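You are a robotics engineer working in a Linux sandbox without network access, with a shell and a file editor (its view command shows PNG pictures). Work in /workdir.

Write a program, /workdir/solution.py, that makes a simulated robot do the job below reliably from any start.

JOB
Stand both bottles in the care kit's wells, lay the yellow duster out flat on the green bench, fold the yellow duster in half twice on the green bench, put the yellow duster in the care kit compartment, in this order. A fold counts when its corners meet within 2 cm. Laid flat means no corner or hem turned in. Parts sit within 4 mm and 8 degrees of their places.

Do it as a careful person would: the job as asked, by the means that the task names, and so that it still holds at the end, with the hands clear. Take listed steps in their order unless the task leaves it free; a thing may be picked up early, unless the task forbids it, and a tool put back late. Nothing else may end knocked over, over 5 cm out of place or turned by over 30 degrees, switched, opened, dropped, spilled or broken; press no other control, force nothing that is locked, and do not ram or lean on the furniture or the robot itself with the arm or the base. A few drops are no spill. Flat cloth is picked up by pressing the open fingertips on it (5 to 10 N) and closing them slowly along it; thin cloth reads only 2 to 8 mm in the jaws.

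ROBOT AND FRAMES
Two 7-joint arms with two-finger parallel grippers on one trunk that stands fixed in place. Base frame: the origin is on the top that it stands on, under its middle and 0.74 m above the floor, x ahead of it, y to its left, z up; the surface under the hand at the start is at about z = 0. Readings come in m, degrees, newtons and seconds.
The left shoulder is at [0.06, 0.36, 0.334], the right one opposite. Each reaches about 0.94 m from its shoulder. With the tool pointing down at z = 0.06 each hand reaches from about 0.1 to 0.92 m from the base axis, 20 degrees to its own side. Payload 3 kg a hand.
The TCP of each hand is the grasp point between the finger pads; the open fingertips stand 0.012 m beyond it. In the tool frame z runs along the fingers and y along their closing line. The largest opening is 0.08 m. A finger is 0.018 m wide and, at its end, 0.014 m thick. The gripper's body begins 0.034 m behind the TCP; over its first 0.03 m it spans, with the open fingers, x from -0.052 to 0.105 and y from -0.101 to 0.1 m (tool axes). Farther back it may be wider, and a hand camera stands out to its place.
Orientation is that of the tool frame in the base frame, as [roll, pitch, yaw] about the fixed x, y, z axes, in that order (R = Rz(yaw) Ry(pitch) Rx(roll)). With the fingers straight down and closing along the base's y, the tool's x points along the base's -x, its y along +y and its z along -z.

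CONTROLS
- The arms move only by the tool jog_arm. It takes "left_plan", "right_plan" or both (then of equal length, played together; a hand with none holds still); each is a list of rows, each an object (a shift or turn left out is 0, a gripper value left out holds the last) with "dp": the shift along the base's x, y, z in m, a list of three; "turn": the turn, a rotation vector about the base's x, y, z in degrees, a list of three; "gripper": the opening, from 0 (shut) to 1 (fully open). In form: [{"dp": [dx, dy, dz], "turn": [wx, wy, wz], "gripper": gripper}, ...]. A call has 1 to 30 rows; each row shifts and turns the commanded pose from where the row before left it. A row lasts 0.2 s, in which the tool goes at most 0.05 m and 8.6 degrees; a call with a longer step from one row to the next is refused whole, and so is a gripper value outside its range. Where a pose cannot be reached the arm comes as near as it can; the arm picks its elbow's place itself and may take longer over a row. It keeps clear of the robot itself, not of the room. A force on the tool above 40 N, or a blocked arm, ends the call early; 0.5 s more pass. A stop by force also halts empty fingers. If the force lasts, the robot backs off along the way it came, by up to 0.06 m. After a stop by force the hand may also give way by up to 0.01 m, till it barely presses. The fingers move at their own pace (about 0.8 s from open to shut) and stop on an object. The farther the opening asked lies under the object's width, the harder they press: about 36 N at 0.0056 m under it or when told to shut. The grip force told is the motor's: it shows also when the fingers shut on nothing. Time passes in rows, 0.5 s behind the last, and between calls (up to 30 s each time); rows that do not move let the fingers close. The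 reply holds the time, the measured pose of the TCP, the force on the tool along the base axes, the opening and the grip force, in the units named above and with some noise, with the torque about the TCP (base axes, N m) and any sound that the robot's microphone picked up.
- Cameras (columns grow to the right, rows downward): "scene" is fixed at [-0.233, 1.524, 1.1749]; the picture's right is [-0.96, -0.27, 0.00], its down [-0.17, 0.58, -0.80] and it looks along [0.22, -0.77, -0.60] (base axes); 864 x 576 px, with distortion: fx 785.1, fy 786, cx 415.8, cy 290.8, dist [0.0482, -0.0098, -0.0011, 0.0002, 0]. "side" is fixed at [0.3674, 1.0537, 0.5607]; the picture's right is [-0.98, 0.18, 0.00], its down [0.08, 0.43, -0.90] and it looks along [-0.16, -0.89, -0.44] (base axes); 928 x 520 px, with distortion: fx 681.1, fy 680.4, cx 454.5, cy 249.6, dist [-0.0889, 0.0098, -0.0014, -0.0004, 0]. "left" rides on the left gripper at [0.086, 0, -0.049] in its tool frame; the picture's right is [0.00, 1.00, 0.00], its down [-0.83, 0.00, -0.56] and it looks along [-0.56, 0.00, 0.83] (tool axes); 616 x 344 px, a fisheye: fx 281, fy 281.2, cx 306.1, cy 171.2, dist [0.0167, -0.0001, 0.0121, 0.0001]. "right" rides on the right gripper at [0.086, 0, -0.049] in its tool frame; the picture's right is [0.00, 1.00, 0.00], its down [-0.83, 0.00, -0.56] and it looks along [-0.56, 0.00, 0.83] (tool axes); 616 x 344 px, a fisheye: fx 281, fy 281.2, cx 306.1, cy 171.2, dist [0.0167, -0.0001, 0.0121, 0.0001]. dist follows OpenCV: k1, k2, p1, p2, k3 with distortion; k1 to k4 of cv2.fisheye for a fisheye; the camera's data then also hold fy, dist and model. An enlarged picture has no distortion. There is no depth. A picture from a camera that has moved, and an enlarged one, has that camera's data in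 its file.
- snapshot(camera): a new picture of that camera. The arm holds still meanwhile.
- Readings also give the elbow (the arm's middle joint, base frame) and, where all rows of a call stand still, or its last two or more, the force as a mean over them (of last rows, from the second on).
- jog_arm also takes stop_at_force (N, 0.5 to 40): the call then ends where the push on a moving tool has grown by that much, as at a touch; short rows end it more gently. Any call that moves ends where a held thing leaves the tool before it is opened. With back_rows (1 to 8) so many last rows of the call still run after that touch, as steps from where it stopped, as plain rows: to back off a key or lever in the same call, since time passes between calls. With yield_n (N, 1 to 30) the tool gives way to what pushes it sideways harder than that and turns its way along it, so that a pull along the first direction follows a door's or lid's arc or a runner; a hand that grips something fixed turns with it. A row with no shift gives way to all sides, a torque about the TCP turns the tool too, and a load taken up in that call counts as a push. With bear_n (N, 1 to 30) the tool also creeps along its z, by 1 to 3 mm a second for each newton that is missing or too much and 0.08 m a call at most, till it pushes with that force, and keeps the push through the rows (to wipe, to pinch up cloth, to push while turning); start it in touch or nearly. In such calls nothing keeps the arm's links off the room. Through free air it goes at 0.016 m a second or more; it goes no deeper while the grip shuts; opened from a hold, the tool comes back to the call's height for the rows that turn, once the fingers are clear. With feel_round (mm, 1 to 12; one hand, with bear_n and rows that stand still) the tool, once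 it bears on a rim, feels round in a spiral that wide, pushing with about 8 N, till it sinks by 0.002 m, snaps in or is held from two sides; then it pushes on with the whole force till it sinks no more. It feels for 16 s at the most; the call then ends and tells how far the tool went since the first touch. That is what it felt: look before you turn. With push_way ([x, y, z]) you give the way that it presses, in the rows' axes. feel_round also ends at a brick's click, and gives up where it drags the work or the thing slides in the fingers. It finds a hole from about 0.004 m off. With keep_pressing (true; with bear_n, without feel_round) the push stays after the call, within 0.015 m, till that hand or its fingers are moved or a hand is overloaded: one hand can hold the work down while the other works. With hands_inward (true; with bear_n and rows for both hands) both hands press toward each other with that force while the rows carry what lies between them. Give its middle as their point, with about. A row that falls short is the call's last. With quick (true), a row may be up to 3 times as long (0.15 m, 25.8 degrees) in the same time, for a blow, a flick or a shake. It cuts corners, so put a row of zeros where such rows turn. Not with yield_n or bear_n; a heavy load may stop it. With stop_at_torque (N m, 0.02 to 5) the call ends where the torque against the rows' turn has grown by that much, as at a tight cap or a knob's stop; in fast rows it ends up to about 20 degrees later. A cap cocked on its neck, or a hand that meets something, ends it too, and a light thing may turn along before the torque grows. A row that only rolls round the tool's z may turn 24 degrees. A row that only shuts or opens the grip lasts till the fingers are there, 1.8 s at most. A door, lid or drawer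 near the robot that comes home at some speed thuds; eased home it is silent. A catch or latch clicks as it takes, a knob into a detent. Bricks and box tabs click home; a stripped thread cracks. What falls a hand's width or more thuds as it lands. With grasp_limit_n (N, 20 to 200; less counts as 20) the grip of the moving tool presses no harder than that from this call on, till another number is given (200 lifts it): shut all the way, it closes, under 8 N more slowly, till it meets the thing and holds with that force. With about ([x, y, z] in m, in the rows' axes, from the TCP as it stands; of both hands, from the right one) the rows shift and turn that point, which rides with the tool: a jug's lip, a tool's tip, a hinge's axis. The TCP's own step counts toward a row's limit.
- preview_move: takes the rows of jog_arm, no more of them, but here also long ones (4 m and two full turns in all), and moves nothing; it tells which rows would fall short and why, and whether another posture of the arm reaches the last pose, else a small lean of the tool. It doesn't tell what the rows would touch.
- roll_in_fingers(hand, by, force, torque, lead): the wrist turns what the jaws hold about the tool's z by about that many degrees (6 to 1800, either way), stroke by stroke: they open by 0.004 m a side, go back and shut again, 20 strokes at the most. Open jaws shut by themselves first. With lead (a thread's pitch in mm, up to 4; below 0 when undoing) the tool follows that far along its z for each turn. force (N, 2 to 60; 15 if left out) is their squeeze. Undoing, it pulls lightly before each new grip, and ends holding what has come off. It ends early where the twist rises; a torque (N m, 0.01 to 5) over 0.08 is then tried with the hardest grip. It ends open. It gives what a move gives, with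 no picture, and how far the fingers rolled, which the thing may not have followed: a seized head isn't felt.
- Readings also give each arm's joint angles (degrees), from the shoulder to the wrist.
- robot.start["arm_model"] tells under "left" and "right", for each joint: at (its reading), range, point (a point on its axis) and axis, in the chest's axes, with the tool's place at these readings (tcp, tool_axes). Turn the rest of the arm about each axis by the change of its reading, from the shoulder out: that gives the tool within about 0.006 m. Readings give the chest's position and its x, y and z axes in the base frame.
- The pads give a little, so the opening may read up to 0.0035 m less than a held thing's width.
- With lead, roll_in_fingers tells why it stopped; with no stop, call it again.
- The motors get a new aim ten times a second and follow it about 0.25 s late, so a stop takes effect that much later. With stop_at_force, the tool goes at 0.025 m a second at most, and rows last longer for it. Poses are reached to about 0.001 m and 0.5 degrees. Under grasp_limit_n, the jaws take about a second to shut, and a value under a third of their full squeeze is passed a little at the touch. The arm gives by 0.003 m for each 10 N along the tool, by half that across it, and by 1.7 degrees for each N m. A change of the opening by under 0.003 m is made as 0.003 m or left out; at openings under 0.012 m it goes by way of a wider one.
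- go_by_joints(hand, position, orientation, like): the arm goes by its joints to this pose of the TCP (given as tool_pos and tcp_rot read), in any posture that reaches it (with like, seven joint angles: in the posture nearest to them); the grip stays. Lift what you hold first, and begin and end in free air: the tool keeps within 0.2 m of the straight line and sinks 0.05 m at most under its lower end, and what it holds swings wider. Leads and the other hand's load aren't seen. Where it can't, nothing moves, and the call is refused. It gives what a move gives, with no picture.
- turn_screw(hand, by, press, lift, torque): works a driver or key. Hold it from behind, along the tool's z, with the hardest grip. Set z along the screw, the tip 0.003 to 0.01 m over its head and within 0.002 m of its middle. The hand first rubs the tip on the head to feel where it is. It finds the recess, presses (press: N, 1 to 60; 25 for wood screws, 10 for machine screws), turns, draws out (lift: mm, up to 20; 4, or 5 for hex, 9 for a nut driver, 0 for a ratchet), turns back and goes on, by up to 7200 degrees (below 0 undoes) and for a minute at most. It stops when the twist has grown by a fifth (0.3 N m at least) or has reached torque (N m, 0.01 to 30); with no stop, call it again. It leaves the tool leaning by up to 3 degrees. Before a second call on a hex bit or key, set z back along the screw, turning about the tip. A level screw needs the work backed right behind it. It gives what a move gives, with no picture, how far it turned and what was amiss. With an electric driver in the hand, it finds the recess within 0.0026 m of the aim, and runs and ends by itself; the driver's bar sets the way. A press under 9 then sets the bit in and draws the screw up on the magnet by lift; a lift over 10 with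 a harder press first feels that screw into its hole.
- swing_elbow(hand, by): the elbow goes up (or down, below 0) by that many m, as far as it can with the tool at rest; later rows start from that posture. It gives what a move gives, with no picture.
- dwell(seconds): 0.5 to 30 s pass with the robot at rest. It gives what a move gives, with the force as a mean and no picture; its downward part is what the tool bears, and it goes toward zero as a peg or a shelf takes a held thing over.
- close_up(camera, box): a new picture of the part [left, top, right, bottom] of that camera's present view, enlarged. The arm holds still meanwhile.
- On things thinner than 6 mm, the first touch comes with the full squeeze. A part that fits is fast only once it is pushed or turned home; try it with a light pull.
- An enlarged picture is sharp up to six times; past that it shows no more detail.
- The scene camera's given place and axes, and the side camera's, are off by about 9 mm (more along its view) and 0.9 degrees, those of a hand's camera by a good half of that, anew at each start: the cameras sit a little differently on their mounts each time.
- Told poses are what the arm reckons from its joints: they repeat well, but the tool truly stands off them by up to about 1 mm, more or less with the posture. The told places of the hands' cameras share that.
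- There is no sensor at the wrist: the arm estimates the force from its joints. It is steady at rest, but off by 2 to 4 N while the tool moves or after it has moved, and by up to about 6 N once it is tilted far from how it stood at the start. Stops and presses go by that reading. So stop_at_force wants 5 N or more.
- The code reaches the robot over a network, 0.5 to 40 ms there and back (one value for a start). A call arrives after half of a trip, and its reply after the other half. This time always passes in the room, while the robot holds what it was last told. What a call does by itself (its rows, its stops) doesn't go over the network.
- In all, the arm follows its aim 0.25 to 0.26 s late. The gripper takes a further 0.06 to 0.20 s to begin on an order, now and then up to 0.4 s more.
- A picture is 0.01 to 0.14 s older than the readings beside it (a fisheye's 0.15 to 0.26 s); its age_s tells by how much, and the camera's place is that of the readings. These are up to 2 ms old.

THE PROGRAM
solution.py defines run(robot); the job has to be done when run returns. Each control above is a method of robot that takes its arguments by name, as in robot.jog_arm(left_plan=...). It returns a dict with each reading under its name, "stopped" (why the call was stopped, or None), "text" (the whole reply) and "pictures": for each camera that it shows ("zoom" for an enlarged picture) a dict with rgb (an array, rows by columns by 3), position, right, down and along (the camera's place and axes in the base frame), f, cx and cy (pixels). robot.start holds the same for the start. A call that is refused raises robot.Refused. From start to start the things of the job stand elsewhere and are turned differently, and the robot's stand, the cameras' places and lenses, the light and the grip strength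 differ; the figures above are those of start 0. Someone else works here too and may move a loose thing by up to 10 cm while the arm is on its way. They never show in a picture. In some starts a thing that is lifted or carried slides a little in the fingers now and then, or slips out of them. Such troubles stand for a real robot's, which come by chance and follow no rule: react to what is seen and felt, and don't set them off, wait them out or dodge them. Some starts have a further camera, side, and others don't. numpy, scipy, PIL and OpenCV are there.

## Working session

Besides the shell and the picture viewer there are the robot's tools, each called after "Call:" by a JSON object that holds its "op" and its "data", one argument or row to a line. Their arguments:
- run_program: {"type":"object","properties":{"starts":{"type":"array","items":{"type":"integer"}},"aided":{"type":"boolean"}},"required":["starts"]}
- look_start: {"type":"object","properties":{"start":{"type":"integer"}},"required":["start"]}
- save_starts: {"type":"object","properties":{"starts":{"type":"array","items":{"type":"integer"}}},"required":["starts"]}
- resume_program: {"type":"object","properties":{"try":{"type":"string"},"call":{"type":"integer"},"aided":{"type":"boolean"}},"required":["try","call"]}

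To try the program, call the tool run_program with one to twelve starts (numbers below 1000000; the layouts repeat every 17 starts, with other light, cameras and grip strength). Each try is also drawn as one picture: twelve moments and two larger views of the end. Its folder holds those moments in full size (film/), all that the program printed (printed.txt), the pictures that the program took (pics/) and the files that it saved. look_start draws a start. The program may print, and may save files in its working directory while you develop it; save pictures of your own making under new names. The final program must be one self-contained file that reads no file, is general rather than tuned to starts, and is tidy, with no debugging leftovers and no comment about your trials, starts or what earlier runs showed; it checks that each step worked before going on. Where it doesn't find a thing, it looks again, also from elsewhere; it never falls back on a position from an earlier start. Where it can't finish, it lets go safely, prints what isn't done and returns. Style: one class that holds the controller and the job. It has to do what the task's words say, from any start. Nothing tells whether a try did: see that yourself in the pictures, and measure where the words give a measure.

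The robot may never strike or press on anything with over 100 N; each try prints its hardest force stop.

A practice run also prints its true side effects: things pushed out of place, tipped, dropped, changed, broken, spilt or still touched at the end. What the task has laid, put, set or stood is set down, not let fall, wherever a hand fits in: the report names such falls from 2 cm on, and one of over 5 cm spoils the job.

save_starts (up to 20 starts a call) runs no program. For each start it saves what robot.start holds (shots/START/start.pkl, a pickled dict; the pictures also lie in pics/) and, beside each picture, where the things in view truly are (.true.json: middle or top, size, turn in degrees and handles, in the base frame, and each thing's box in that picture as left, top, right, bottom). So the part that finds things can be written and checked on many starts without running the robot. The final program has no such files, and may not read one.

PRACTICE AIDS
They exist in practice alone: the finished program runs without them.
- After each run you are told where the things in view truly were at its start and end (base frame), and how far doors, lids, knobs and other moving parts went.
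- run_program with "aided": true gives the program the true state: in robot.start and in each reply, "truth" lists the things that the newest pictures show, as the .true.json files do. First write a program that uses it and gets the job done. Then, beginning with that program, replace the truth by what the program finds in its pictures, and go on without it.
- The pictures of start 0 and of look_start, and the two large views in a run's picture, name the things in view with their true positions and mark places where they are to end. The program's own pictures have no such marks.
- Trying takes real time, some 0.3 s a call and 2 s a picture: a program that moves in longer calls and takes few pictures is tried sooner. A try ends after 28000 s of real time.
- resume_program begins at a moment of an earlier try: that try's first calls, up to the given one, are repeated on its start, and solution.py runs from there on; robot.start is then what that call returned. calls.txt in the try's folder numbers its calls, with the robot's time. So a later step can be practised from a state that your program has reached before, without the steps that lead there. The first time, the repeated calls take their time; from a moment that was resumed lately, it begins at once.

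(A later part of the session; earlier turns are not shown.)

```bash
cd /workdir && wc -l src/*.py dev/*.py | grep -v state && cat src/00_head.py src/10_math.py
```

```text
    64 src/00_head.py
   211 src/10_math.py
   359 src/20_motion.py
   319 src/30_seeing.py
   120 src/40_bottles.py
    99 src/50_duster.py
   351 src/60_cloth.py
   107 src/70_fold.py
   138 src/80_stow.py
    20 src/90_job.py
    54 dev/base0.py
    68 dev/base1.py
   100 dev/base2.py
   140 dev/base3.py
   103 dev/debug.py
    27 dev/e_all.py
    11 dev/e_all_resume.py
     8 dev/e_bottle.py
    17 dev/e_flat.py
    38 dev/e_fold.py
    50 dev/e_land.py
    91 dev/e_pinch.py
    10 dev/e_put.py
    22 dev/e_study.py
    43 dev/e_study_f2.py
    40 dev/e_study_land.py
    89 dev/e_study_put.py
    61 dev/e_study_turn.py
    11 dev/e_survey.py
    45 dev/e_tmp.py
    22 dev/fake.py
    10 dev/lg.py
    22 dev/mont.py
    11 dev/seq.py
    18 dev/side.py
     1 dev/starts.py
  3007 total
"""Stows two bottles in a care kit, then spreads, folds and stows a duster.

A hand pose is the array [x, y, z, yaw, pitch, roll, opening]: the TCP in m, the turn about the
vertical (0: jaws close along y, camera toward the robot), the degrees by which the wrist leans
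away from the camera (pitch) and along the closing line (roll), and the jaws' opening in m.
"""
import itertools

import cv2
import numpy as np
from scipy.optimize import least_squares
from scipy.sparse.csgraph import dijkstra
from scipy.spatial.transform import Rotation

LEFT, RIGHT = 'left', 'right'
HANDS = (LEFT, RIGHT)
OTHER = {LEFT: RIGHT, RIGHT: LEFT}
SIDE = {LEFT: 1.0, RIGHT: -1.0}
SQUARE = np.array([[1, 1], [-1, 1], [-1, -1], [1, -1]])
FULL_OPENING = 0.08
FINGERS_DOWN = Rotation.from_euler('y', 180, degrees=True)
CAMERA_MOUNT = np.array([0.086, 0.0, -0.049])
CAMERA_AXES = np.array([[0, 1, 0], [-0.827, 0, -0.562], [-0.562, 0, 0.827]])

# Balls (tool x, y, z, radius) that enclose the two fingers, the gripper, its camera and the wrist.
HAND_BALLS = np.array([
    [0, 0, -0.004, 0.014], [0, 0, -0.004, 0.014], [0, -0.07, -0.066, 0.036], [0, -0.025, -0.066, 0.036],
    [0, 0.025, -0.066, 0.036], [0, 0.07, -0.066, 0.036], [0.088, 0, -0.052, 0.022],
    [0.05, 0, -0.08, 0.025], [-0.035, 0, -0.07, 0.028], [0, -0.04, -0.13, 0.052],
    [0, 0.04, -0.13, 0.052], [0, 0, -0.19, 0.058], [0, 0, -0.255, 0.05]])
UPPER_ARM, FOREARM, WRIST_OFFSET, HAND_LENGTH = 0.327, 0.393, 0.088, 0.2104
FOREARM_KINK, SPAN_RANGE = 0.215, (0.245, 0.68)
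LINK_RADII = (0.08, 0.085, 0.075, 0.07, 0.075, 0.085, 0.085)
JOINT_LIMITS = ((-160, -95, -60, 10, -130, 5, -204), (160, 95, 60, 171, 130, 175, 115))
ELBOW = len(HAND_BALLS) + 5
LEANS = np.array(list(itertools.product((-30.0, -20.0, -10.0, 0.0, 10.0, 20.0, 32.0, 45.0), (-18.0, 0.0, 18.0))))
MAST_BALLS = np.array([[0, 0, z, 0.06] for z in np.arange(0.03, 0.9, 0.08)])
BASE_BALLS = np.array([[0, 0, -0.28, 0.085], [0, 0, -0.2, 0.075], [0, 0, -0.11, 0.085], [0, 0, 0, 0.11]])

MAP_ORIGIN, MAP_SHAPE, MAP_CELL = np.array([-0.1, -0.8]), (450, 800), 0.002
CLUTTER_HEIGHT, HANDLE_HEIGHT = 0.12, 0.063
TRAVEL_HEIGHT, SWING_DISTANCE, SMOOTH, STEADY, WORST_COST = 0.1, 0.15, 0.03, 100.0, 14.0

# The kit's own frame has its origin in the kit's middle and x toward the wells.
KIT_HALF, KIT_TOP, KIT_FLOOR = np.array([0.135, 0.105]), 0.03, 0.005
COMPARTMENT_MIDDLE, COMPARTMENT_HALF = np.array([-0.0315, 0.0]), np.array([0.098, 0.1])
CAP_RADIUS, CAP_HEIGHT, SHOULDER_HEIGHT = 0.01, 0.018, 0.012
BOTTLES = {
    'yellow oil bottle': dict(radius=0.015, height=0.098, label=(0.029, 0.0635), well=(0.1, -0.048), white=False),
    'white polish bottle': dict(radius=0.02, height=0.113, label=(0.0425, 0.0765), well=(0.1, 0.047), white=True)}

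DUSTER, LAYER, TWILL, FINGER_HALF = 0.3, 0.0023, 0.0095, 0.009
PINCH, HEM_INSET, BEAK = 0.044, 0.012, 0.028
END_PINCH, END_GRIP, END_TILT = 0.06, 0.056, 1.6
FLAP_SHORT = 0.084
# Stops of the hands with a hanging duster: how far short of their goal, and how high the fingertips are.
SHAKE = ((0.18, 0.33), (0.02, 0.33))
LANDING = ((0.283, 0.28), (0.213, 0.25), (0.143, 0.2), (0.088, 0.145), (0.053, 0.095), (0.023, 0.055), (-0.014, 0.024))
# What the jaws read with a pleat of so many layers between them.
ANY_LAYERS, ONE_LAYER = (0.0009, 1.0), (0.0009, 0.0034)


class Trouble(Exception):
    """A step could not be done."""


def unit(vectors):
    return np.asarray(vectors, float) / np.maximum(np.linalg.norm(vectors, axis=-1, keepdims=True), 1e-9)


def dot(one, other):
    return np.sum(one * other, axis=-1)


def angle_between(one, other):
    return np.degrees(np.arccos(np.clip(dot(one, other), -1, 1)))


def heading(degrees):
    return np.array([np.cos(np.radians(degrees)), np.sin(np.radians(degrees))])


def bearing(vector):
    return float(np.degrees(np.arctan2(vector[1], vector[0])))


def across(vector):
    return np.array([-vector[1], vector[0]])


def wrapped(degrees, period=360.0):
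    return (degrees + period / 2) % period - period / 2


def turned(vectors, degrees):
    """Plane vectors turned about the vertical."""
    along = heading(degrees)
    return np.asarray(vectors, float) @ np.array([along, across(along)])


def raised(points, z):
    """Plane points at height z."""
    points = np.asarray(points, float)
    return np.concatenate([points, np.broadcast_to(z, points.shape[:-1])[..., None]], axis=-1)


def grid(*axes):
    return np.stack(np.meshgrid(*axes, indexing='ij'), axis=-1).reshape(-1, len(axes))


def pose_of(xy, z, yaw=0.0, pitch=0.0, roll=0.0, opening=FULL_OPENING):
    return np.array([xy[0], xy[1], z, yaw, pitch, roll, opening], float)


def changed(pose, xy=None, z=None, yaw=None, pitch=None, roll=None, opening=None):
    pose = np.array(pose, float)
    for place, value in zip((slice(0, 2), 2, 3, 4, 5, 6), (xy, z, yaw, pitch, roll, opening)):
        if value is not None:
            pose[..., place] = value
    return pose


def shut(legs):
    return [{hand: changed(pose, opening=0.0) for hand, pose in leg.items()} for leg in legs]


def rotation_of(pose):
    yaw, pitch, roll = np.moveaxis(pose[..., 3:6], -1, 0)
    turn = Rotation.from_rotvec(np.stack([0 * yaw, 0 * yaw, yaw], axis=-1), degrees=True)
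    return turn * Rotation.from_rotvec(np.stack([-roll, pitch, 0 * yaw], axis=-1), degrees=True) * FINGERS_DOWN


def oriented(pose, rotation):
    """The pose with this orientation, and a yaw close to its own."""
    up = -rotation.apply([0, 0, 1])
    lean = unit(up[:2]) * np.degrees(np.arccos(np.clip(up[2], -1, 1)))
    upright = rotation_of(pose_of((0, 0), 0, 0, *lean)).inv() * rotation
    yaw = pose[3] + wrapped(-upright.as_rotvec(degrees=True)[2] - pose[3])
    return changed(pose, None, None, yaw, *turned(lean, -yaw))


def tipped(pose, toward, degrees):
    """The pose turned about its TCP so that the wrist goes toward a direction in the plane."""
    return oriented(pose, Rotation.from_rotvec(raised(across(toward), 0.0) * degrees, degrees=True) * rotation_of(pose))


def drawn_back(pose, distance):
    """The pose moved back along the fingers."""
    pose = np.array(pose, float)
    pose[..., :3] -= distance * rotation_of(pose).apply([0, 0, 1])
    return pose


def shoulder_of(hand):
    return np.array([0.06, 0.36 * SIDE[hand], 0.334])


def enclosing_balls(hand, places, axes, openings, wrist, elbow):
    """Balls (x, y, z, radius) that enclose an arm in each of several postures."""
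    local = np.repeat(HAND_BALLS[None, :, :3], len(places), axis=0)
    local[:, :2, 1] = np.outer(openings / 2 + 0.006, [-1, 1])
    links = [wrist + (elbow - wrist) * share for share in np.linspace(0, 1, 6)] + [(elbow + shoulder_of(hand)) / 2]
    centres = np.concatenate([places[:, None] + local @ axes.transpose(0, 2, 1), np.stack(links, axis=1)], axis=1)
    radii = np.concatenate([HAND_BALLS[:, 3], LINK_RADII])
    return np.concatenate([centres, np.broadcast_to(radii[:, None], centres.shape[:2] + (1,))], axis=2)


def arm_balls(hand, poses):
    """The arm's balls at each pose with the elbow up, how far (about m) its joints are from trouble,
    and by how many degrees its forearm is twisted."""
    poses = np.atleast_2d(poses)
    axes, shoulder = rotation_of(poses).as_matrix(), shoulder_of(hand)
    fingers = axes[:, :, 2]
    top = poses[:, :3] - HAND_LENGTH * fingers
    forearm = unit(top - shoulder - [0, 0, UPPER_ARM])
    for _ in range(3):
        hinge = unit(np.cross(forearm, fingers))
        wrist = top + WRIST_OFFSET * np.cross(hinge, fingers)
        span, line = np.linalg.norm(wrist - shoulder, axis=1, keepdims=True), unit(wrist - shoulder)
        normal = unit(np.cross([0, 0, 1], line))
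        foot = (UPPER_ARM ** 2 - FOREARM ** 2 + span ** 2) / (2 * span)
        elbow = shoulder + foot * line + np.sqrt(np.maximum(UPPER_ARM ** 2 - foot ** 2, 0)) * np.cross(line, normal)
        forearm = unit(wrist - elbow + FOREARM_KINK * np.cross(normal, wrist - elbow))
    rough = poses[:, 3] - np.degrees(np.arctan2(line[:, 1], line[:, 0]))
    turn = np.degrees(np.arctan2(dot(hinge, -axes[:, :, 0]), dot(hinge, axes[:, :, 1])))
    turn, bend = SIDE[hand] * (rough + wrapped(turn - rough)), angle_between(forearm, fingers)
    twist = angle_between(hinge, normal)
    degrees = np.min([turn + 195, 105 - turn, bend - 14, 165 - bend, 115 - twist], axis=0)
    slack = np.min([span[:, 0] - SPAN_RANGE[0], SPAN_RANGE[1] - span[:, 0], degrees / 500], axis=0)
    return enclosing_balls(hand, poses[:, :3], axes, poses[:, 6], wrist, elbow), slack, twist


def ball_gap(one, other):
    """The least distance between two sets of balls, for each pose."""
    apart = np.linalg.norm(one[..., :, None, :3] - other[..., None, :, :3], axis=-1)
    return (apart - one[..., :, None, 3] - other[..., None, :, 3]).min(axis=(-2, -1))


def rays_of(view, pixels):
    """Directions, in the camera's axes, in which these pixels look."""
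    pixels = np.asarray(pixels, float).reshape(-1, 2)
    flat = (pixels - [view['cx'], view['cy']]) / [view['f'], view.get('fy', view['f'])]
    if view.get('model') == 'fisheye':
        flat = cv2.fisheye.undistortPoints(flat[None], np.eye(3), np.array(view['dist'], float))[0]
    rays = np.column_stack([flat, np.ones(len(flat))])
    return rays / np.linalg.norm(rays, axis=1, keepdims=True)


def pixels_of(view, points):
    """Where points of the base frame show in a picture."""
    local = (np.asarray(points, float) - view['place']) @ view['axes']
    flat = local[..., :2] / np.maximum(local[..., 2:], 1e-3)
    if view.get('model') == 'fisheye':
        radius = np.maximum(np.linalg.norm(flat, axis=-1, keepdims=True), 1e-9)
        angle = np.arctan(radius)
        flat = flat / radius * angle * np.polyval([*view['dist'][3::-1], 1.0], angle ** 2)
    return flat * [view['f'], view.get('fy', view['f'])] + [view['cx'], view['cy']]


def on_level(view, pixels, z):
    """The points (x, y) at height z that these pixels show."""
    rays = rays_of(view, pixels) @ view['axes'].T
    reach = (z - view['place'][2]) / np.minimum(rays[:, 2:], -1e-3)
    return view['place'][:2] + rays[:, :2] * reach


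def top_view(view, image, origin, shape, cell, z=0.0, fill=0.0):
    """An image of this view redrawn from above at height z: rows along x, columns along y."""
    x, y = np.meshgrid(*(origin[i] + cell * np.arange(shape[i]) for i in (0, 1)), indexing='ij')
    pixels = pixels_of(view, np.dstack([x, y, np.full_like(x, z)])).astype(np.float32)
    return cv2.remap(image.astype(np.float32), pixels[..., 0], pixels[..., 1], cv2.INTER_LINEAR,
                     borderValue=(fill,) * 4)


def disc(radius):
    return cv2.getStructuringElement(cv2.MORPH_ELLIPSE, (2 * radius + 1, 2 * radius + 1))


def blurred(image, sigma):
    return cv2.GaussianBlur(image.astype(np.float32), (0, 0), sigma)


def peak_of(scores):
    """Row and column of the highest score, to a fraction of a cell; None if it lies on the rim."""
    row, column = np.unravel_index(np.argmax(scores), scores.shape)
    if not (0 < row < scores.shape[0] - 1 and 0 < column < scores.shape[1] - 1):
        return None
    lines = (scores[row - 1:row + 2, column], scores[row, column - 1:column + 2])
    return np.array([row, column]) + [0.5 * (a - c) / min(a - 2 * b + c, -1e-9) for a, b, c in lines]


def sampled(view, image, points):
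    """The image's values at the places where these points show; 0 outside the picture."""
    pixels = pixels_of(view, points).astype(np.float32)
    flat = pixels.reshape(-1, 2)
    values = [cv2.remap(image, part[None, :, 0], part[None, :, 1], cv2.INTER_LINEAR)[0]
              for part in np.array_split(flat, len(flat) // 30000 + 1)]
    return np.concatenate(values).reshape(pixels.shape[:-1] + image.shape[2:])


def edge_strength(view, points, normals, gap):
    """The mean change of colour across an outline; points has the outline on its last but one axis."""
    inner, outer = (sampled(view, view['smooth'], points + side * gap * normals) for side in (-1, 1))
    seen = np.minimum(inner[..., 3], outer[..., 3]) > 0.99
    return np.mean(np.sqrt(np.linalg.norm((inner - outer)[..., :3], axis=-1)) * seen, axis=-1)


def climbed(score, start, steps, reach=3):
    """Searches ever finer grids around start for the values of highest score(candidates, gap)."""
    best = np.array(start, float)
    for scale in (1.0, 0.4, 0.15):
        candidates = best + grid(*[np.arange(-reach, reach + 1) * step * scale for step in steps])
        scores = score(candidates, max(steps[0] * scale, 0.0006))
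        best = candidates[np.argmax(scores)]
    return best, scores.max()
```

```bash
cd /workdir && cat src/20_motion.py
```

```text
class Job:
    """The controller of both arms and the job that it does."""

    def __init__(self, robot):
        self.robot = robot
        self.state = robot.start
        self.aim = {hand: pose_of((0, 0), 0) for hand in HANDS}
        for hand in HANDS:
            self.aim[hand] = self.measured(hand)
        self.camera_error = {hand: np.zeros(6) for hand in HANDS}
        self.bench_colour = {}
        self.free = np.zeros(MAP_SHAPE, np.uint8)
        self.overhang = np.zeros(MAP_SHAPE, bool)
        self.room = None
        self.walls = None
        self.kit = None
        self.bottles = {}
        self.load = {}
        self.pinch_width = {}
        self.laid = np.zeros(2)
        self.tugged = 0.0
        self.duster_place = np.array([0.36, 0.28])
        self.chance = np.random.default_rng(0)

    # ------------------------------------------------------------------ moving

    def measured(self, hand):
        """The pose as the arm reads it, with the opening last asked for."""
        position = self.state[hand + '_tool_pos']
        return oriented(changed(self.aim[hand], xy=position[:2], z=position[2]),
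                        Rotation.from_euler('xyz', self.state[hand + '_tcp_rot'], degrees=True))

    def move(self, *legs, step=0.045, **options):
        """Goes through legs, each {hand: pose} with an optional 'step' (m a row) or 'rows'.

        Returns whether the hands got to the last pose without a stop.
        """
        hands = [hand for hand in HANDS if any(hand in leg for leg in legs)]
        if not hands:
            return True
        track, turn = [{hand: self.aim[hand] for hand in hands}], 22.0 if 'quick' in options else 8.0
        for leg in legs:
            begin = track[-1]
            shift = {hand: leg.get(hand, begin[hand]) - begin[hand] for hand in hands}
            rows = max(leg.get('rows', 1), *(
                int(np.ceil(max(np.linalg.norm(d[:3]) / leg.get('step', step), np.linalg.norm(d[3:6]) / turn) - 1e-6))
                for d in shift.values()))
            for row in range(1, rows + 1):
                track.append({hand: changed(begin[hand] + shift[hand] * row / rows,
                                            opening=begin[hand][6] + shift[hand][6]) for hand in hands})
        while len(track) > 1:
            part = track[:31]
            if self.play(part, options):
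                track = track[len(part) - 1:]
            elif options or 'left the tool' not in str(self.state['stopped']) or not all(map(self.holds_cloth, hands)):
                return False
            else:
                done = np.argmin([sum(np.linalg.norm((stop[hand] - self.aim[hand])[:3]) for hand in hands) for stop in part])
                track = [{hand: self.aim[hand] for hand in hands}] + track[done + 1:]
                if len(track) > 1:
                    track.insert(1, {hand: (track[0][hand] + track[1][hand]) / 2 for hand in hands})
        return True

    @staticmethod
    def rows_along(poses):
        """The rows of a plan that leads from each pose to the next."""
        return [{'dp': (after - before)[:3].tolist(),
                 'turn': (rotation_of(after) * rotation_of(before).inv()).as_rotvec(degrees=True).tolist(),
                 'gripper': float(np.clip(after[6] / FULL_OPENING, 0, 1))} for before, after in zip(poses, poses[1:])]

    def play(self, track, options):
        """One call of jog_arm along a track of poses."""
        plans = {hand + '_plan': self.rows_along([stop[hand] for stop in track]) for hand in track[0]}
        self.state = self.robot.jog_arm(**plans, **options)
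        arrived = not self.state['stopped']
        for hand, goal in track[-1].items():
            self.aim[hand] = goal
            off = self.measured(hand) - goal
            if 'bear_n' not in options:
                arrived = arrived and np.linalg.norm(off[:3]) < 0.012 and np.linalg.norm(off[3:6]) < 5
        for hand, goal in track[-1].items():
            if not arrived or 'bear_n' in options:
                self.aim[hand] = self.measured(hand)
        return arrived

    def margins(self, hand, poses):
        """How far (m) each pose is from the arm's limits and from touching the room; below 0 is bad."""
        poses = np.atleast_2d(poses)
        balls, slack, _ = arm_balls(hand, poses)
        if hand in self.load:
            balls = np.concatenate([balls, self.load[hand] + np.pad(poses[:, None, :3], ((0, 0), (0, 0), (0, 1)))], axis=1)
        return np.minimum(slack, self.clearance(hand, balls))

    def clearance(self, hand, balls):
        """How far each set of an arm's balls is from the robot's trunk, the walls and the things on the bench."""
        x, y, z, radius = np.moveaxis(balls, 2, 0)
        gaps = [ball_gap(balls[:, :14], MAST_BALLS), (z - radius)[:, 2:].min(axis=1) + 0.006]
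        for owner in HANDS:
            gaps.append(ball_gap(balls[:, :14 if owner == hand else 20], BASE_BALLS + [*shoulder_of(owner), 0]))
        if self.room is not None:
            front, right = self.walls
            gaps.append((np.minimum(front - x - np.where(z > 0.2, 0.025, 0.0), y - right) - radius).min(axis=1))
            cells = np.clip(np.rint((balls[..., :2] - MAP_ORIGIN) / MAP_CELL).astype(int), 0, np.array(MAP_SHAPE) - 1)
            above = np.maximum(z - CLUTTER_HEIGHT, 0)
            gaps.append((np.hypot(self.room[cells[..., 0], cells[..., 1]], above) - radius).min(axis=1))
        if self.kit is not None:
            local = np.abs(turned(balls[..., :2] - self.kit[:2], -self.kit[2]))
            outside = np.linalg.norm(np.maximum(local - KIT_HALF, 0), axis=-1)
            clear = np.hypot(outside, np.maximum(z - KIT_TOP, 0)) - radius
            inside = np.abs(turned(balls[:, :2, :2] - self.on_kit(COMPARTMENT_MIDDLE), -self.kit[2]))
            clear[:, :2] = np.maximum(clear[:, :2], (COMPARTMENT_HALF - inside).min(axis=-1) - radius[:, :2])
            gaps.append(clear.min(axis=1) + 0.004)
        for name, (place, floor) in self.bottles.items():
            outside = np.maximum(np.linalg.norm(balls[..., :2] - place, axis=-1) - BOTTLES[name]['radius'], 0)
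            gaps.append((np.hypot(outside, np.maximum(z - floor - BOTTLES[name]['height'], 0)) - radius).min(axis=1))
        return np.min(gaps, axis=0)

    def pair_margins(self, poses):
        """The margins of both arms at {hand: poses}, which includes the gap between them."""
        poses = {hand: np.atleast_2d(poses.get(hand, self.aim[hand])) for hand in HANDS}
        gap = ball_gap(*(arm_balls(hand, poses[hand])[0] for hand in HANDS)) - 0.005
        return np.minimum(gap, np.minimum(*(self.margins(hand, poses[hand]) for hand in HANDS)))

    def feasible(self, legs):
        """Whether the arms reach these legs without touching anything."""
        return self.pair_margins({hand: [leg.get(hand, self.resting(hand)) for leg in legs] for hand in HANDS}).min() > -0.002

    def on_kit(self, local):
        return self.kit[:2] + turned(local, self.kit[2])

    def carry(self, hand, goal):
        """Takes a loaded hand to the goal: up to the goal's height, and across past everything."""
        first = changed(self.aim[hand], z=max(self.aim[hand][2], goal[2]))
        middle = (first + goal) / 2
        vias = np.array([changed(middle, xy=middle[:2] + shift) for shift in grid(*[np.arange(-3, 4) * 0.05] * 2)])
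        share = np.linspace(0, 1, 9)[1:, None, None]
        samples = np.concatenate([first + (vias - first) * share, vias + (goal - vias) * share[:-1]])
        ends = min(0.008, *self.margins(hand, [first, goal]))
        lack = np.maximum(ends - self.margins(hand, samples.reshape(-1, 7)).reshape(-1, len(vias)).min(axis=0), 0)
        length = sum(np.linalg.norm((vias - end)[:, :2], axis=1) for end in (first, goal))
        return self.move({hand: first}, {hand: vias[np.argmin(length + 100 * lack)]}, {hand: goal}, step=0.012)

    def arm_at(self, hand, joints):
        """The TCP, the tool's axes, the wrist and the elbow at each row of joint angles."""
        start = self.robot.start
        model, joints = start['arm_model'][hand], np.atleast_2d(joints)
        tips = model['tcp'] + np.vstack([np.zeros(3), model['tool_axes']])
        points = np.tile([model['point'][3], model['point'][5], *tips], (len(joints), 1, 1))
        for index in reversed(range(7)):
            turn = Rotation.from_rotvec(np.outer(model['at'][index] - joints[:, index], unit(model['axis'][index])), degrees=True)
            beyond, pivot = slice((index > 2) + (index > 4), None), model['point'][index]
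            points[:, beyond] = (points[:, beyond] - pivot) @ turn.as_matrix() + pivot
        points += start['chest position']
        return points[:, 2], (points[:, 3:] - points[:, 2:3]).transpose(0, 2, 1), points[:, 1], points[:, 0]

    def joints_for(self, hand, pose):
        """The joint angles that reach a pose with the elbow up, or None."""
        axes, direction = rotation_of(pose).as_matrix(), bearing(pose[:3] - shoulder_of(hand))

        def misfit(joints):
            places, turns, _, _ = self.arm_at(hand, joints)
            return np.concatenate([places[0] - pose[:3], 0.2 * (turns[0] - axes).ravel(), joints[2:3] * 1e-4])

        guess = [-SIDE[hand] * direction, 10, 0, 110, 0, 60, SIDE[hand] * (pose[3] - direction)]
        fit = least_squares(misfit, np.clip(guess, *JOINT_LIMITS), bounds=JOINT_LIMITS, max_nfev=40)
        return fit.x if np.abs(fit.fun[:12]).max() < 0.002 else None

    def stations(self, hand, goal):
        """(pose, joint angles) by which an arm may pass, from where it is to a goal; None if that is out of reach."""
        here = self.aim[hand]
        poses = [self.resting(hand)] + [changed(pose, z=max(pose[2] + 0.06, 0.24)) for pose in (here, goal)]
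        poses += [changed((here + goal) / 2, z=0.3, pitch=0, roll=0), changed(self.resting(hand), yaw=goal[3], pitch=0), goal]
        stations = [(here, np.array(self.state[hand + '_joint angles']))]
        stations += [(pose, self.joints_for(hand, pose)) for pose in poses]
        return None if stations[-1][1] is None else [station for station in stations if station[1] is not None]

    def swing_costs(self, hand, stations):
        """For each pair of stations: the arm's balls on the way by the joints, and what that way costs."""
        joints = np.array([station[1] for station in stations])
        shifts = joints[None] - joints[:, None]
        samples = joints[:, None, None] + shifts[:, :, None] * np.linspace(0, 1, 15)[:, None]
        places, axes, wrist, elbow = self.arm_at(hand, samples.reshape(-1, 7))
        balls = enclosing_balls(hand, places, axes, np.full(len(places), FULL_OPENING), wrist, elbow)
        gaps = np.minimum(self.clearance(hand, balls), places[:, 2] - 0.06).reshape(samples.shape[:3])
        lack = np.maximum(np.minimum(0.012, gaps[..., [0, -1]].min(axis=2) - 0.002) - gaps.min(axis=2), 0)
        span = np.abs(shifts).max(axis=2)
        costs = np.where(span < 4, 0.01, 1 + span / 60) + 1000 * (lack + np.maximum(-gaps[..., -1], 0))
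        return balls.reshape(*samples.shape[:3], -1, 4), costs

    def swings(self, goals, barred):
        """The (hand, pose, joint angles) by which the arms get to their goals, one move after another, or None."""
        stations = {hand: self.stations(hand, goals[hand]) for hand in HANDS}
        if None in stations.values():
            return None
        ways = {hand: self.swing_costs(hand, stations[hand]) for hand in HANDS}
        counts = [len(stations[hand]) for hand in HANDS]
        graph = np.zeros(counts * 2)
        for hand, parked in itertools.product(HANDS, range(max(counts))):
            if parked < len(stations[OTHER[hand]]):
                moving, standing = ways[hand][0], ways[OTHER[hand]][0][parked, parked, 0]
                tips = np.linalg.norm(moving[..., :2, :3].mean(axis=-2) - standing[:2, :3].mean(axis=0), axis=-1)
                gaps = np.minimum(ball_gap(moving, standing), tips - SWING_DISTANCE)
                costs = ways[hand][1] + 300 * np.maximum(0.012 - gaps[..., 1:].min(axis=2), 0)
                poses = np.array([station[0][:6] for station in stations[hand]])
                for ends in barred[hand]:
                    costs += 50 * np.outer(*(np.abs(poses - end[:6]).max(axis=1) < 0.01 for end in ends))
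                costs[1:, 0] = 0
                graph[np.s_[:, parked, :, parked] if hand == LEFT else np.s_[parked, :, parked, :]] += costs
        previous = dijkstra(graph.reshape(np.prod(counts), -1), indices=0, return_predecessors=True)[1]
        node, moves = len(previous) - 1, []
        while node > 0:
            after, node = divmod(node, counts[1]), previous[node]
            which = int(after[0] == node // counts[1])
            moves.insert(0, (HANDS[which], *stations[HANDS[which]][after[which]]))
        return moves

    def travel(self, goals):
        """Takes empty hands to their goals through free air; a hand without a goal goes to rest.

        Returns whether they got there.
        """
        goals = {hand: goals.get(hand, self.resting(hand)) for hand in HANDS}
        barred = {hand: [] for hand in HANDS}
        for attempt in range(5):
            self.shift(self.parted(self.aim))
            if attempt == 3:
                self.shift({hand: changed(pose, pose[:2] + [0, 0.08 * SIDE[hand]], max(pose[2], 0.24))
                            for hand, pose in self.aim.items() if SIDE[hand] * pose[1] < 0.3})
            moves = self.swings(self.parted(goals), barred)
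            if moves is None:
                break
            for hand, pose, joints in moves:
                begin = self.aim[hand]
                if not self.swing(hand, pose, joints):
                    barred[hand].append((begin, pose))
                    break
            else:
                if self.shift(goals):
                    return True
        log('RES travel failed', goals)
        return False

    def shift(self, poses):
        """Moves those hands that aren't at these poses yet."""
        return self.move({hand: pose for hand, pose in poses.items() if not np.allclose(pose, self.aim[hand], atol=1e-3)})

    @staticmethod
    def parted(poses):
        """The poses of both hands raised and drawn apart as far as a move by the joints wants."""
        line = poses[LEFT][:3] - poses[RIGHT][:3]
        away = unit(line[:2]) * max(SWING_DISTANCE + 0.03 - np.linalg.norm(line), 0) / 2
        return {hand: changed(pose, pose[:2] + SIDE[hand] * away, max(pose[2], TRAVEL_HEIGHT)) for hand, pose in poses.items()}

    def swing(self, hand, pose, joints):
        """Moves an arm by its joints, unless it is nearly there. Returns whether it arrived."""
        if np.abs(joints - self.state[hand + '_joint angles']).max() < 4:
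            return True
        try:
            self.state = self.robot.go_by_joints(hand=hand, position=pose[:3].tolist(), like=joints.tolist(),
                                                 orientation=rotation_of(pose).as_euler('xyz', degrees=True).tolist())
        except self.robot.Refused as refusal:
            log('RES refused', refusal, hand, pose, joints, self.state[hand + '_joint angles'])
            line = np.linspace(self.aim[hand], changed(pose, opening=self.aim[hand][6]), 12)
            return self.pair_margins({hand: line}).min() > 0 and self.move({hand: line[-1]})
        self.aim[hand] = changed(pose, opening=self.aim[hand][6])
        log('   swing', hand, pose, joints, self.state[hand + '_joint angles'], self.measured(hand) - pose, self.state['stopped'])
        if self.state['stopped']:
            self.aim[hand] = self.measured(hand)
        return not self.state['stopped']

    def reachable(self, legs):
        """Whether the robot expects to get through these legs from where it is."""
        plans = {hand + '_plan': self.rows_along([self.aim[hand]] + [leg[hand] for leg in legs]) for hand in legs[0]}
        text = self.robot.preview_move(**plans)['text']
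        if 'fall short' in text: log('RES preview', text)
        return 'fall short' not in text

    def lean_options(self, hand, track):
        """Each pose of a track in all leans, and what each costs; on the bench both fingertips stay level."""
        poses = changed(np.repeat(track[:, None], len(LEANS), axis=1), pitch=LEANS[:, 0], roll=LEANS[:, 1])
        costs = np.where(track[:, 2:3] < 0.03, (LEANS[:, 0] / 20) ** 2 + 100 * np.abs(LEANS[:, 1]),
                         np.sum((LEANS / 60) ** 2, axis=1))
        balls, _, twist = arm_balls(hand, poses.reshape(-1, 7))
        outward = track[:, :2] - shoulder_of(hand)[:2]
        outward = np.repeat(outward / np.linalg.norm(outward, axis=1, keepdims=True), len(LEANS), axis=0)
        cramped = np.maximum(-0.13 - np.sum((balls[:, ELBOW, :2] - shoulder_of(hand)[:2]) * outward, axis=1), 0)
        lack = np.maximum(0.01 - self.margins(hand, poses.reshape(-1, 7)), 0)
        strain = 1000 * lack + 15 * cramped + np.maximum(twist - 65, 0) / 12
        return poses, costs + strain.reshape(costs.shape), balls.reshape(*costs.shape, -1, 4)

    def best_leans(self, options, stiffness=0.005):
        """The cost and {hand: track} of the leans that suit both arms; a hand without options rests.

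        Each degree by which a lean changes along the way costs as much as stiffness.
        """
        options = dict(options)
        count = len(next(iter(options.values()))[0])
        for hand in set(HANDS) - set(options):
            rest = self.resting(hand)
            options[hand] = [np.tile(part, (count,) + (1,) * part.ndim) for part in (
                rest[None], np.zeros(1), arm_balls(hand, rest)[0])]
        (left, left_costs, left_balls), (right, right_costs, right_balls) = (options[hand] for hand in HANDS)
        gap = ball_gap(left_balls[:, :, None], right_balls[:, None])
        costs = (left_costs[:, :, None] + right_costs[:, None] + 600 * np.maximum(0.005 - gap, 0)
                 + 40 * np.maximum(0.03 - gap, 0)).reshape(count, -1)
        pairs = np.array(np.unravel_index(np.arange(costs.shape[1]), gap.shape[1:]))
        change = stiffness * sum(np.abs(LEANS[:, None] - LEANS).sum(axis=2)[np.ix_(picks, picks)] for picks in pairs)
        for stop in range(1, count):
            costs[stop] += (costs[stop - 1] + change).min(axis=1)
        path = [np.argmin(costs[-1])]
        for stop in reversed(range(count - 1)):
            path.insert(0, np.argmin(costs[stop] + change[path[0]]))
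        return costs[-1].min(), {LEFT: left[range(count), pairs[0, path]], RIGHT: right[range(count), pairs[1, path]]}

    def leaned(self, tracks, stiffness=0.005):
        """The legs along {hand: track}, with leans that keep the arms within reach and off everything."""
        options = {hand: self.lean_options(hand, np.array(track)) for hand, track in tracks.items()}
        leaned = self.best_leans(options, stiffness)[1]
        return [dict(zip(tracks, poses)) for poses in zip(*(leaned[hand] for hand in tracks))]

    def plan_tracks(self, ways, stiffness=0.005):
        """Picks one of the ways, and hands, yaws and leans for it.

        A way is (cost, tracks, plays): one or two tracks of upright poses, and by how many degrees the yaw of
        each may differ. Returns the cost, the way's index, and the legs, whose hands come in the tracks' order.
        """
        candidates = []
        for index, (cost, tracks, plays) in enumerate(ways):
            options = [{hand: [] for hand in HANDS} for _ in tracks]
            for (number, track), hand in itertools.product(enumerate(tracks), HANDS):
                for flip, play in itertools.product(range(-360, 361, 180), {-plays[number], 0, plays[number]}):
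                    yaws = track[:, 3] + flip + play
                    if np.abs(yaws).max() < 200:
                        option = self.lean_options(hand, changed(track, yaw=yaws))
                        crossing = np.maximum(-SIDE[hand] * track[:, 1], 0)
                        crossing = 4 * crossing.mean() + 60 * max(crossing.max() - 0.17, 0)
                        options[number][hand].append((abs(play) / 60 + np.abs(yaws).mean() / 200 + crossing, option))
            for hands in itertools.permutations(HANDS, len(tracks)):
                for choice in itertools.product(*(option[hand] for option, hand in zip(options, hands))):
                    extra = cost + sum(part[0] for part in choice)
                    bound = extra + sum(part[1][1].min(axis=1).sum() for part in choice)
                    candidates.append((bound, extra, index, {hand: part[1] for hand, part in zip(hands, choice)}))
        best = (np.inf, None, None)
        for bound, extra, index, options in sorted(candidates, key=lambda candidate: candidate[0])[:16]:
            if bound < best[0]:
                cost, tracks = self.best_leans(options, stiffness)
                if cost + extra < best[0]:
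                    best = cost + extra, index, [dict(zip(options, poses)) for poses in zip(*map(tracks.get, options))]
        return best

    @staticmethod
    def resting(hand):
        """A pose high on the hand's own side, out of the other's way."""
        return pose_of((0.5, 0.37 * SIDE[hand]), 0.3, 0, 10)

    def rests(self, hand):
        return np.allclose(self.aim[hand], self.resting(hand), atol=0.01)
```

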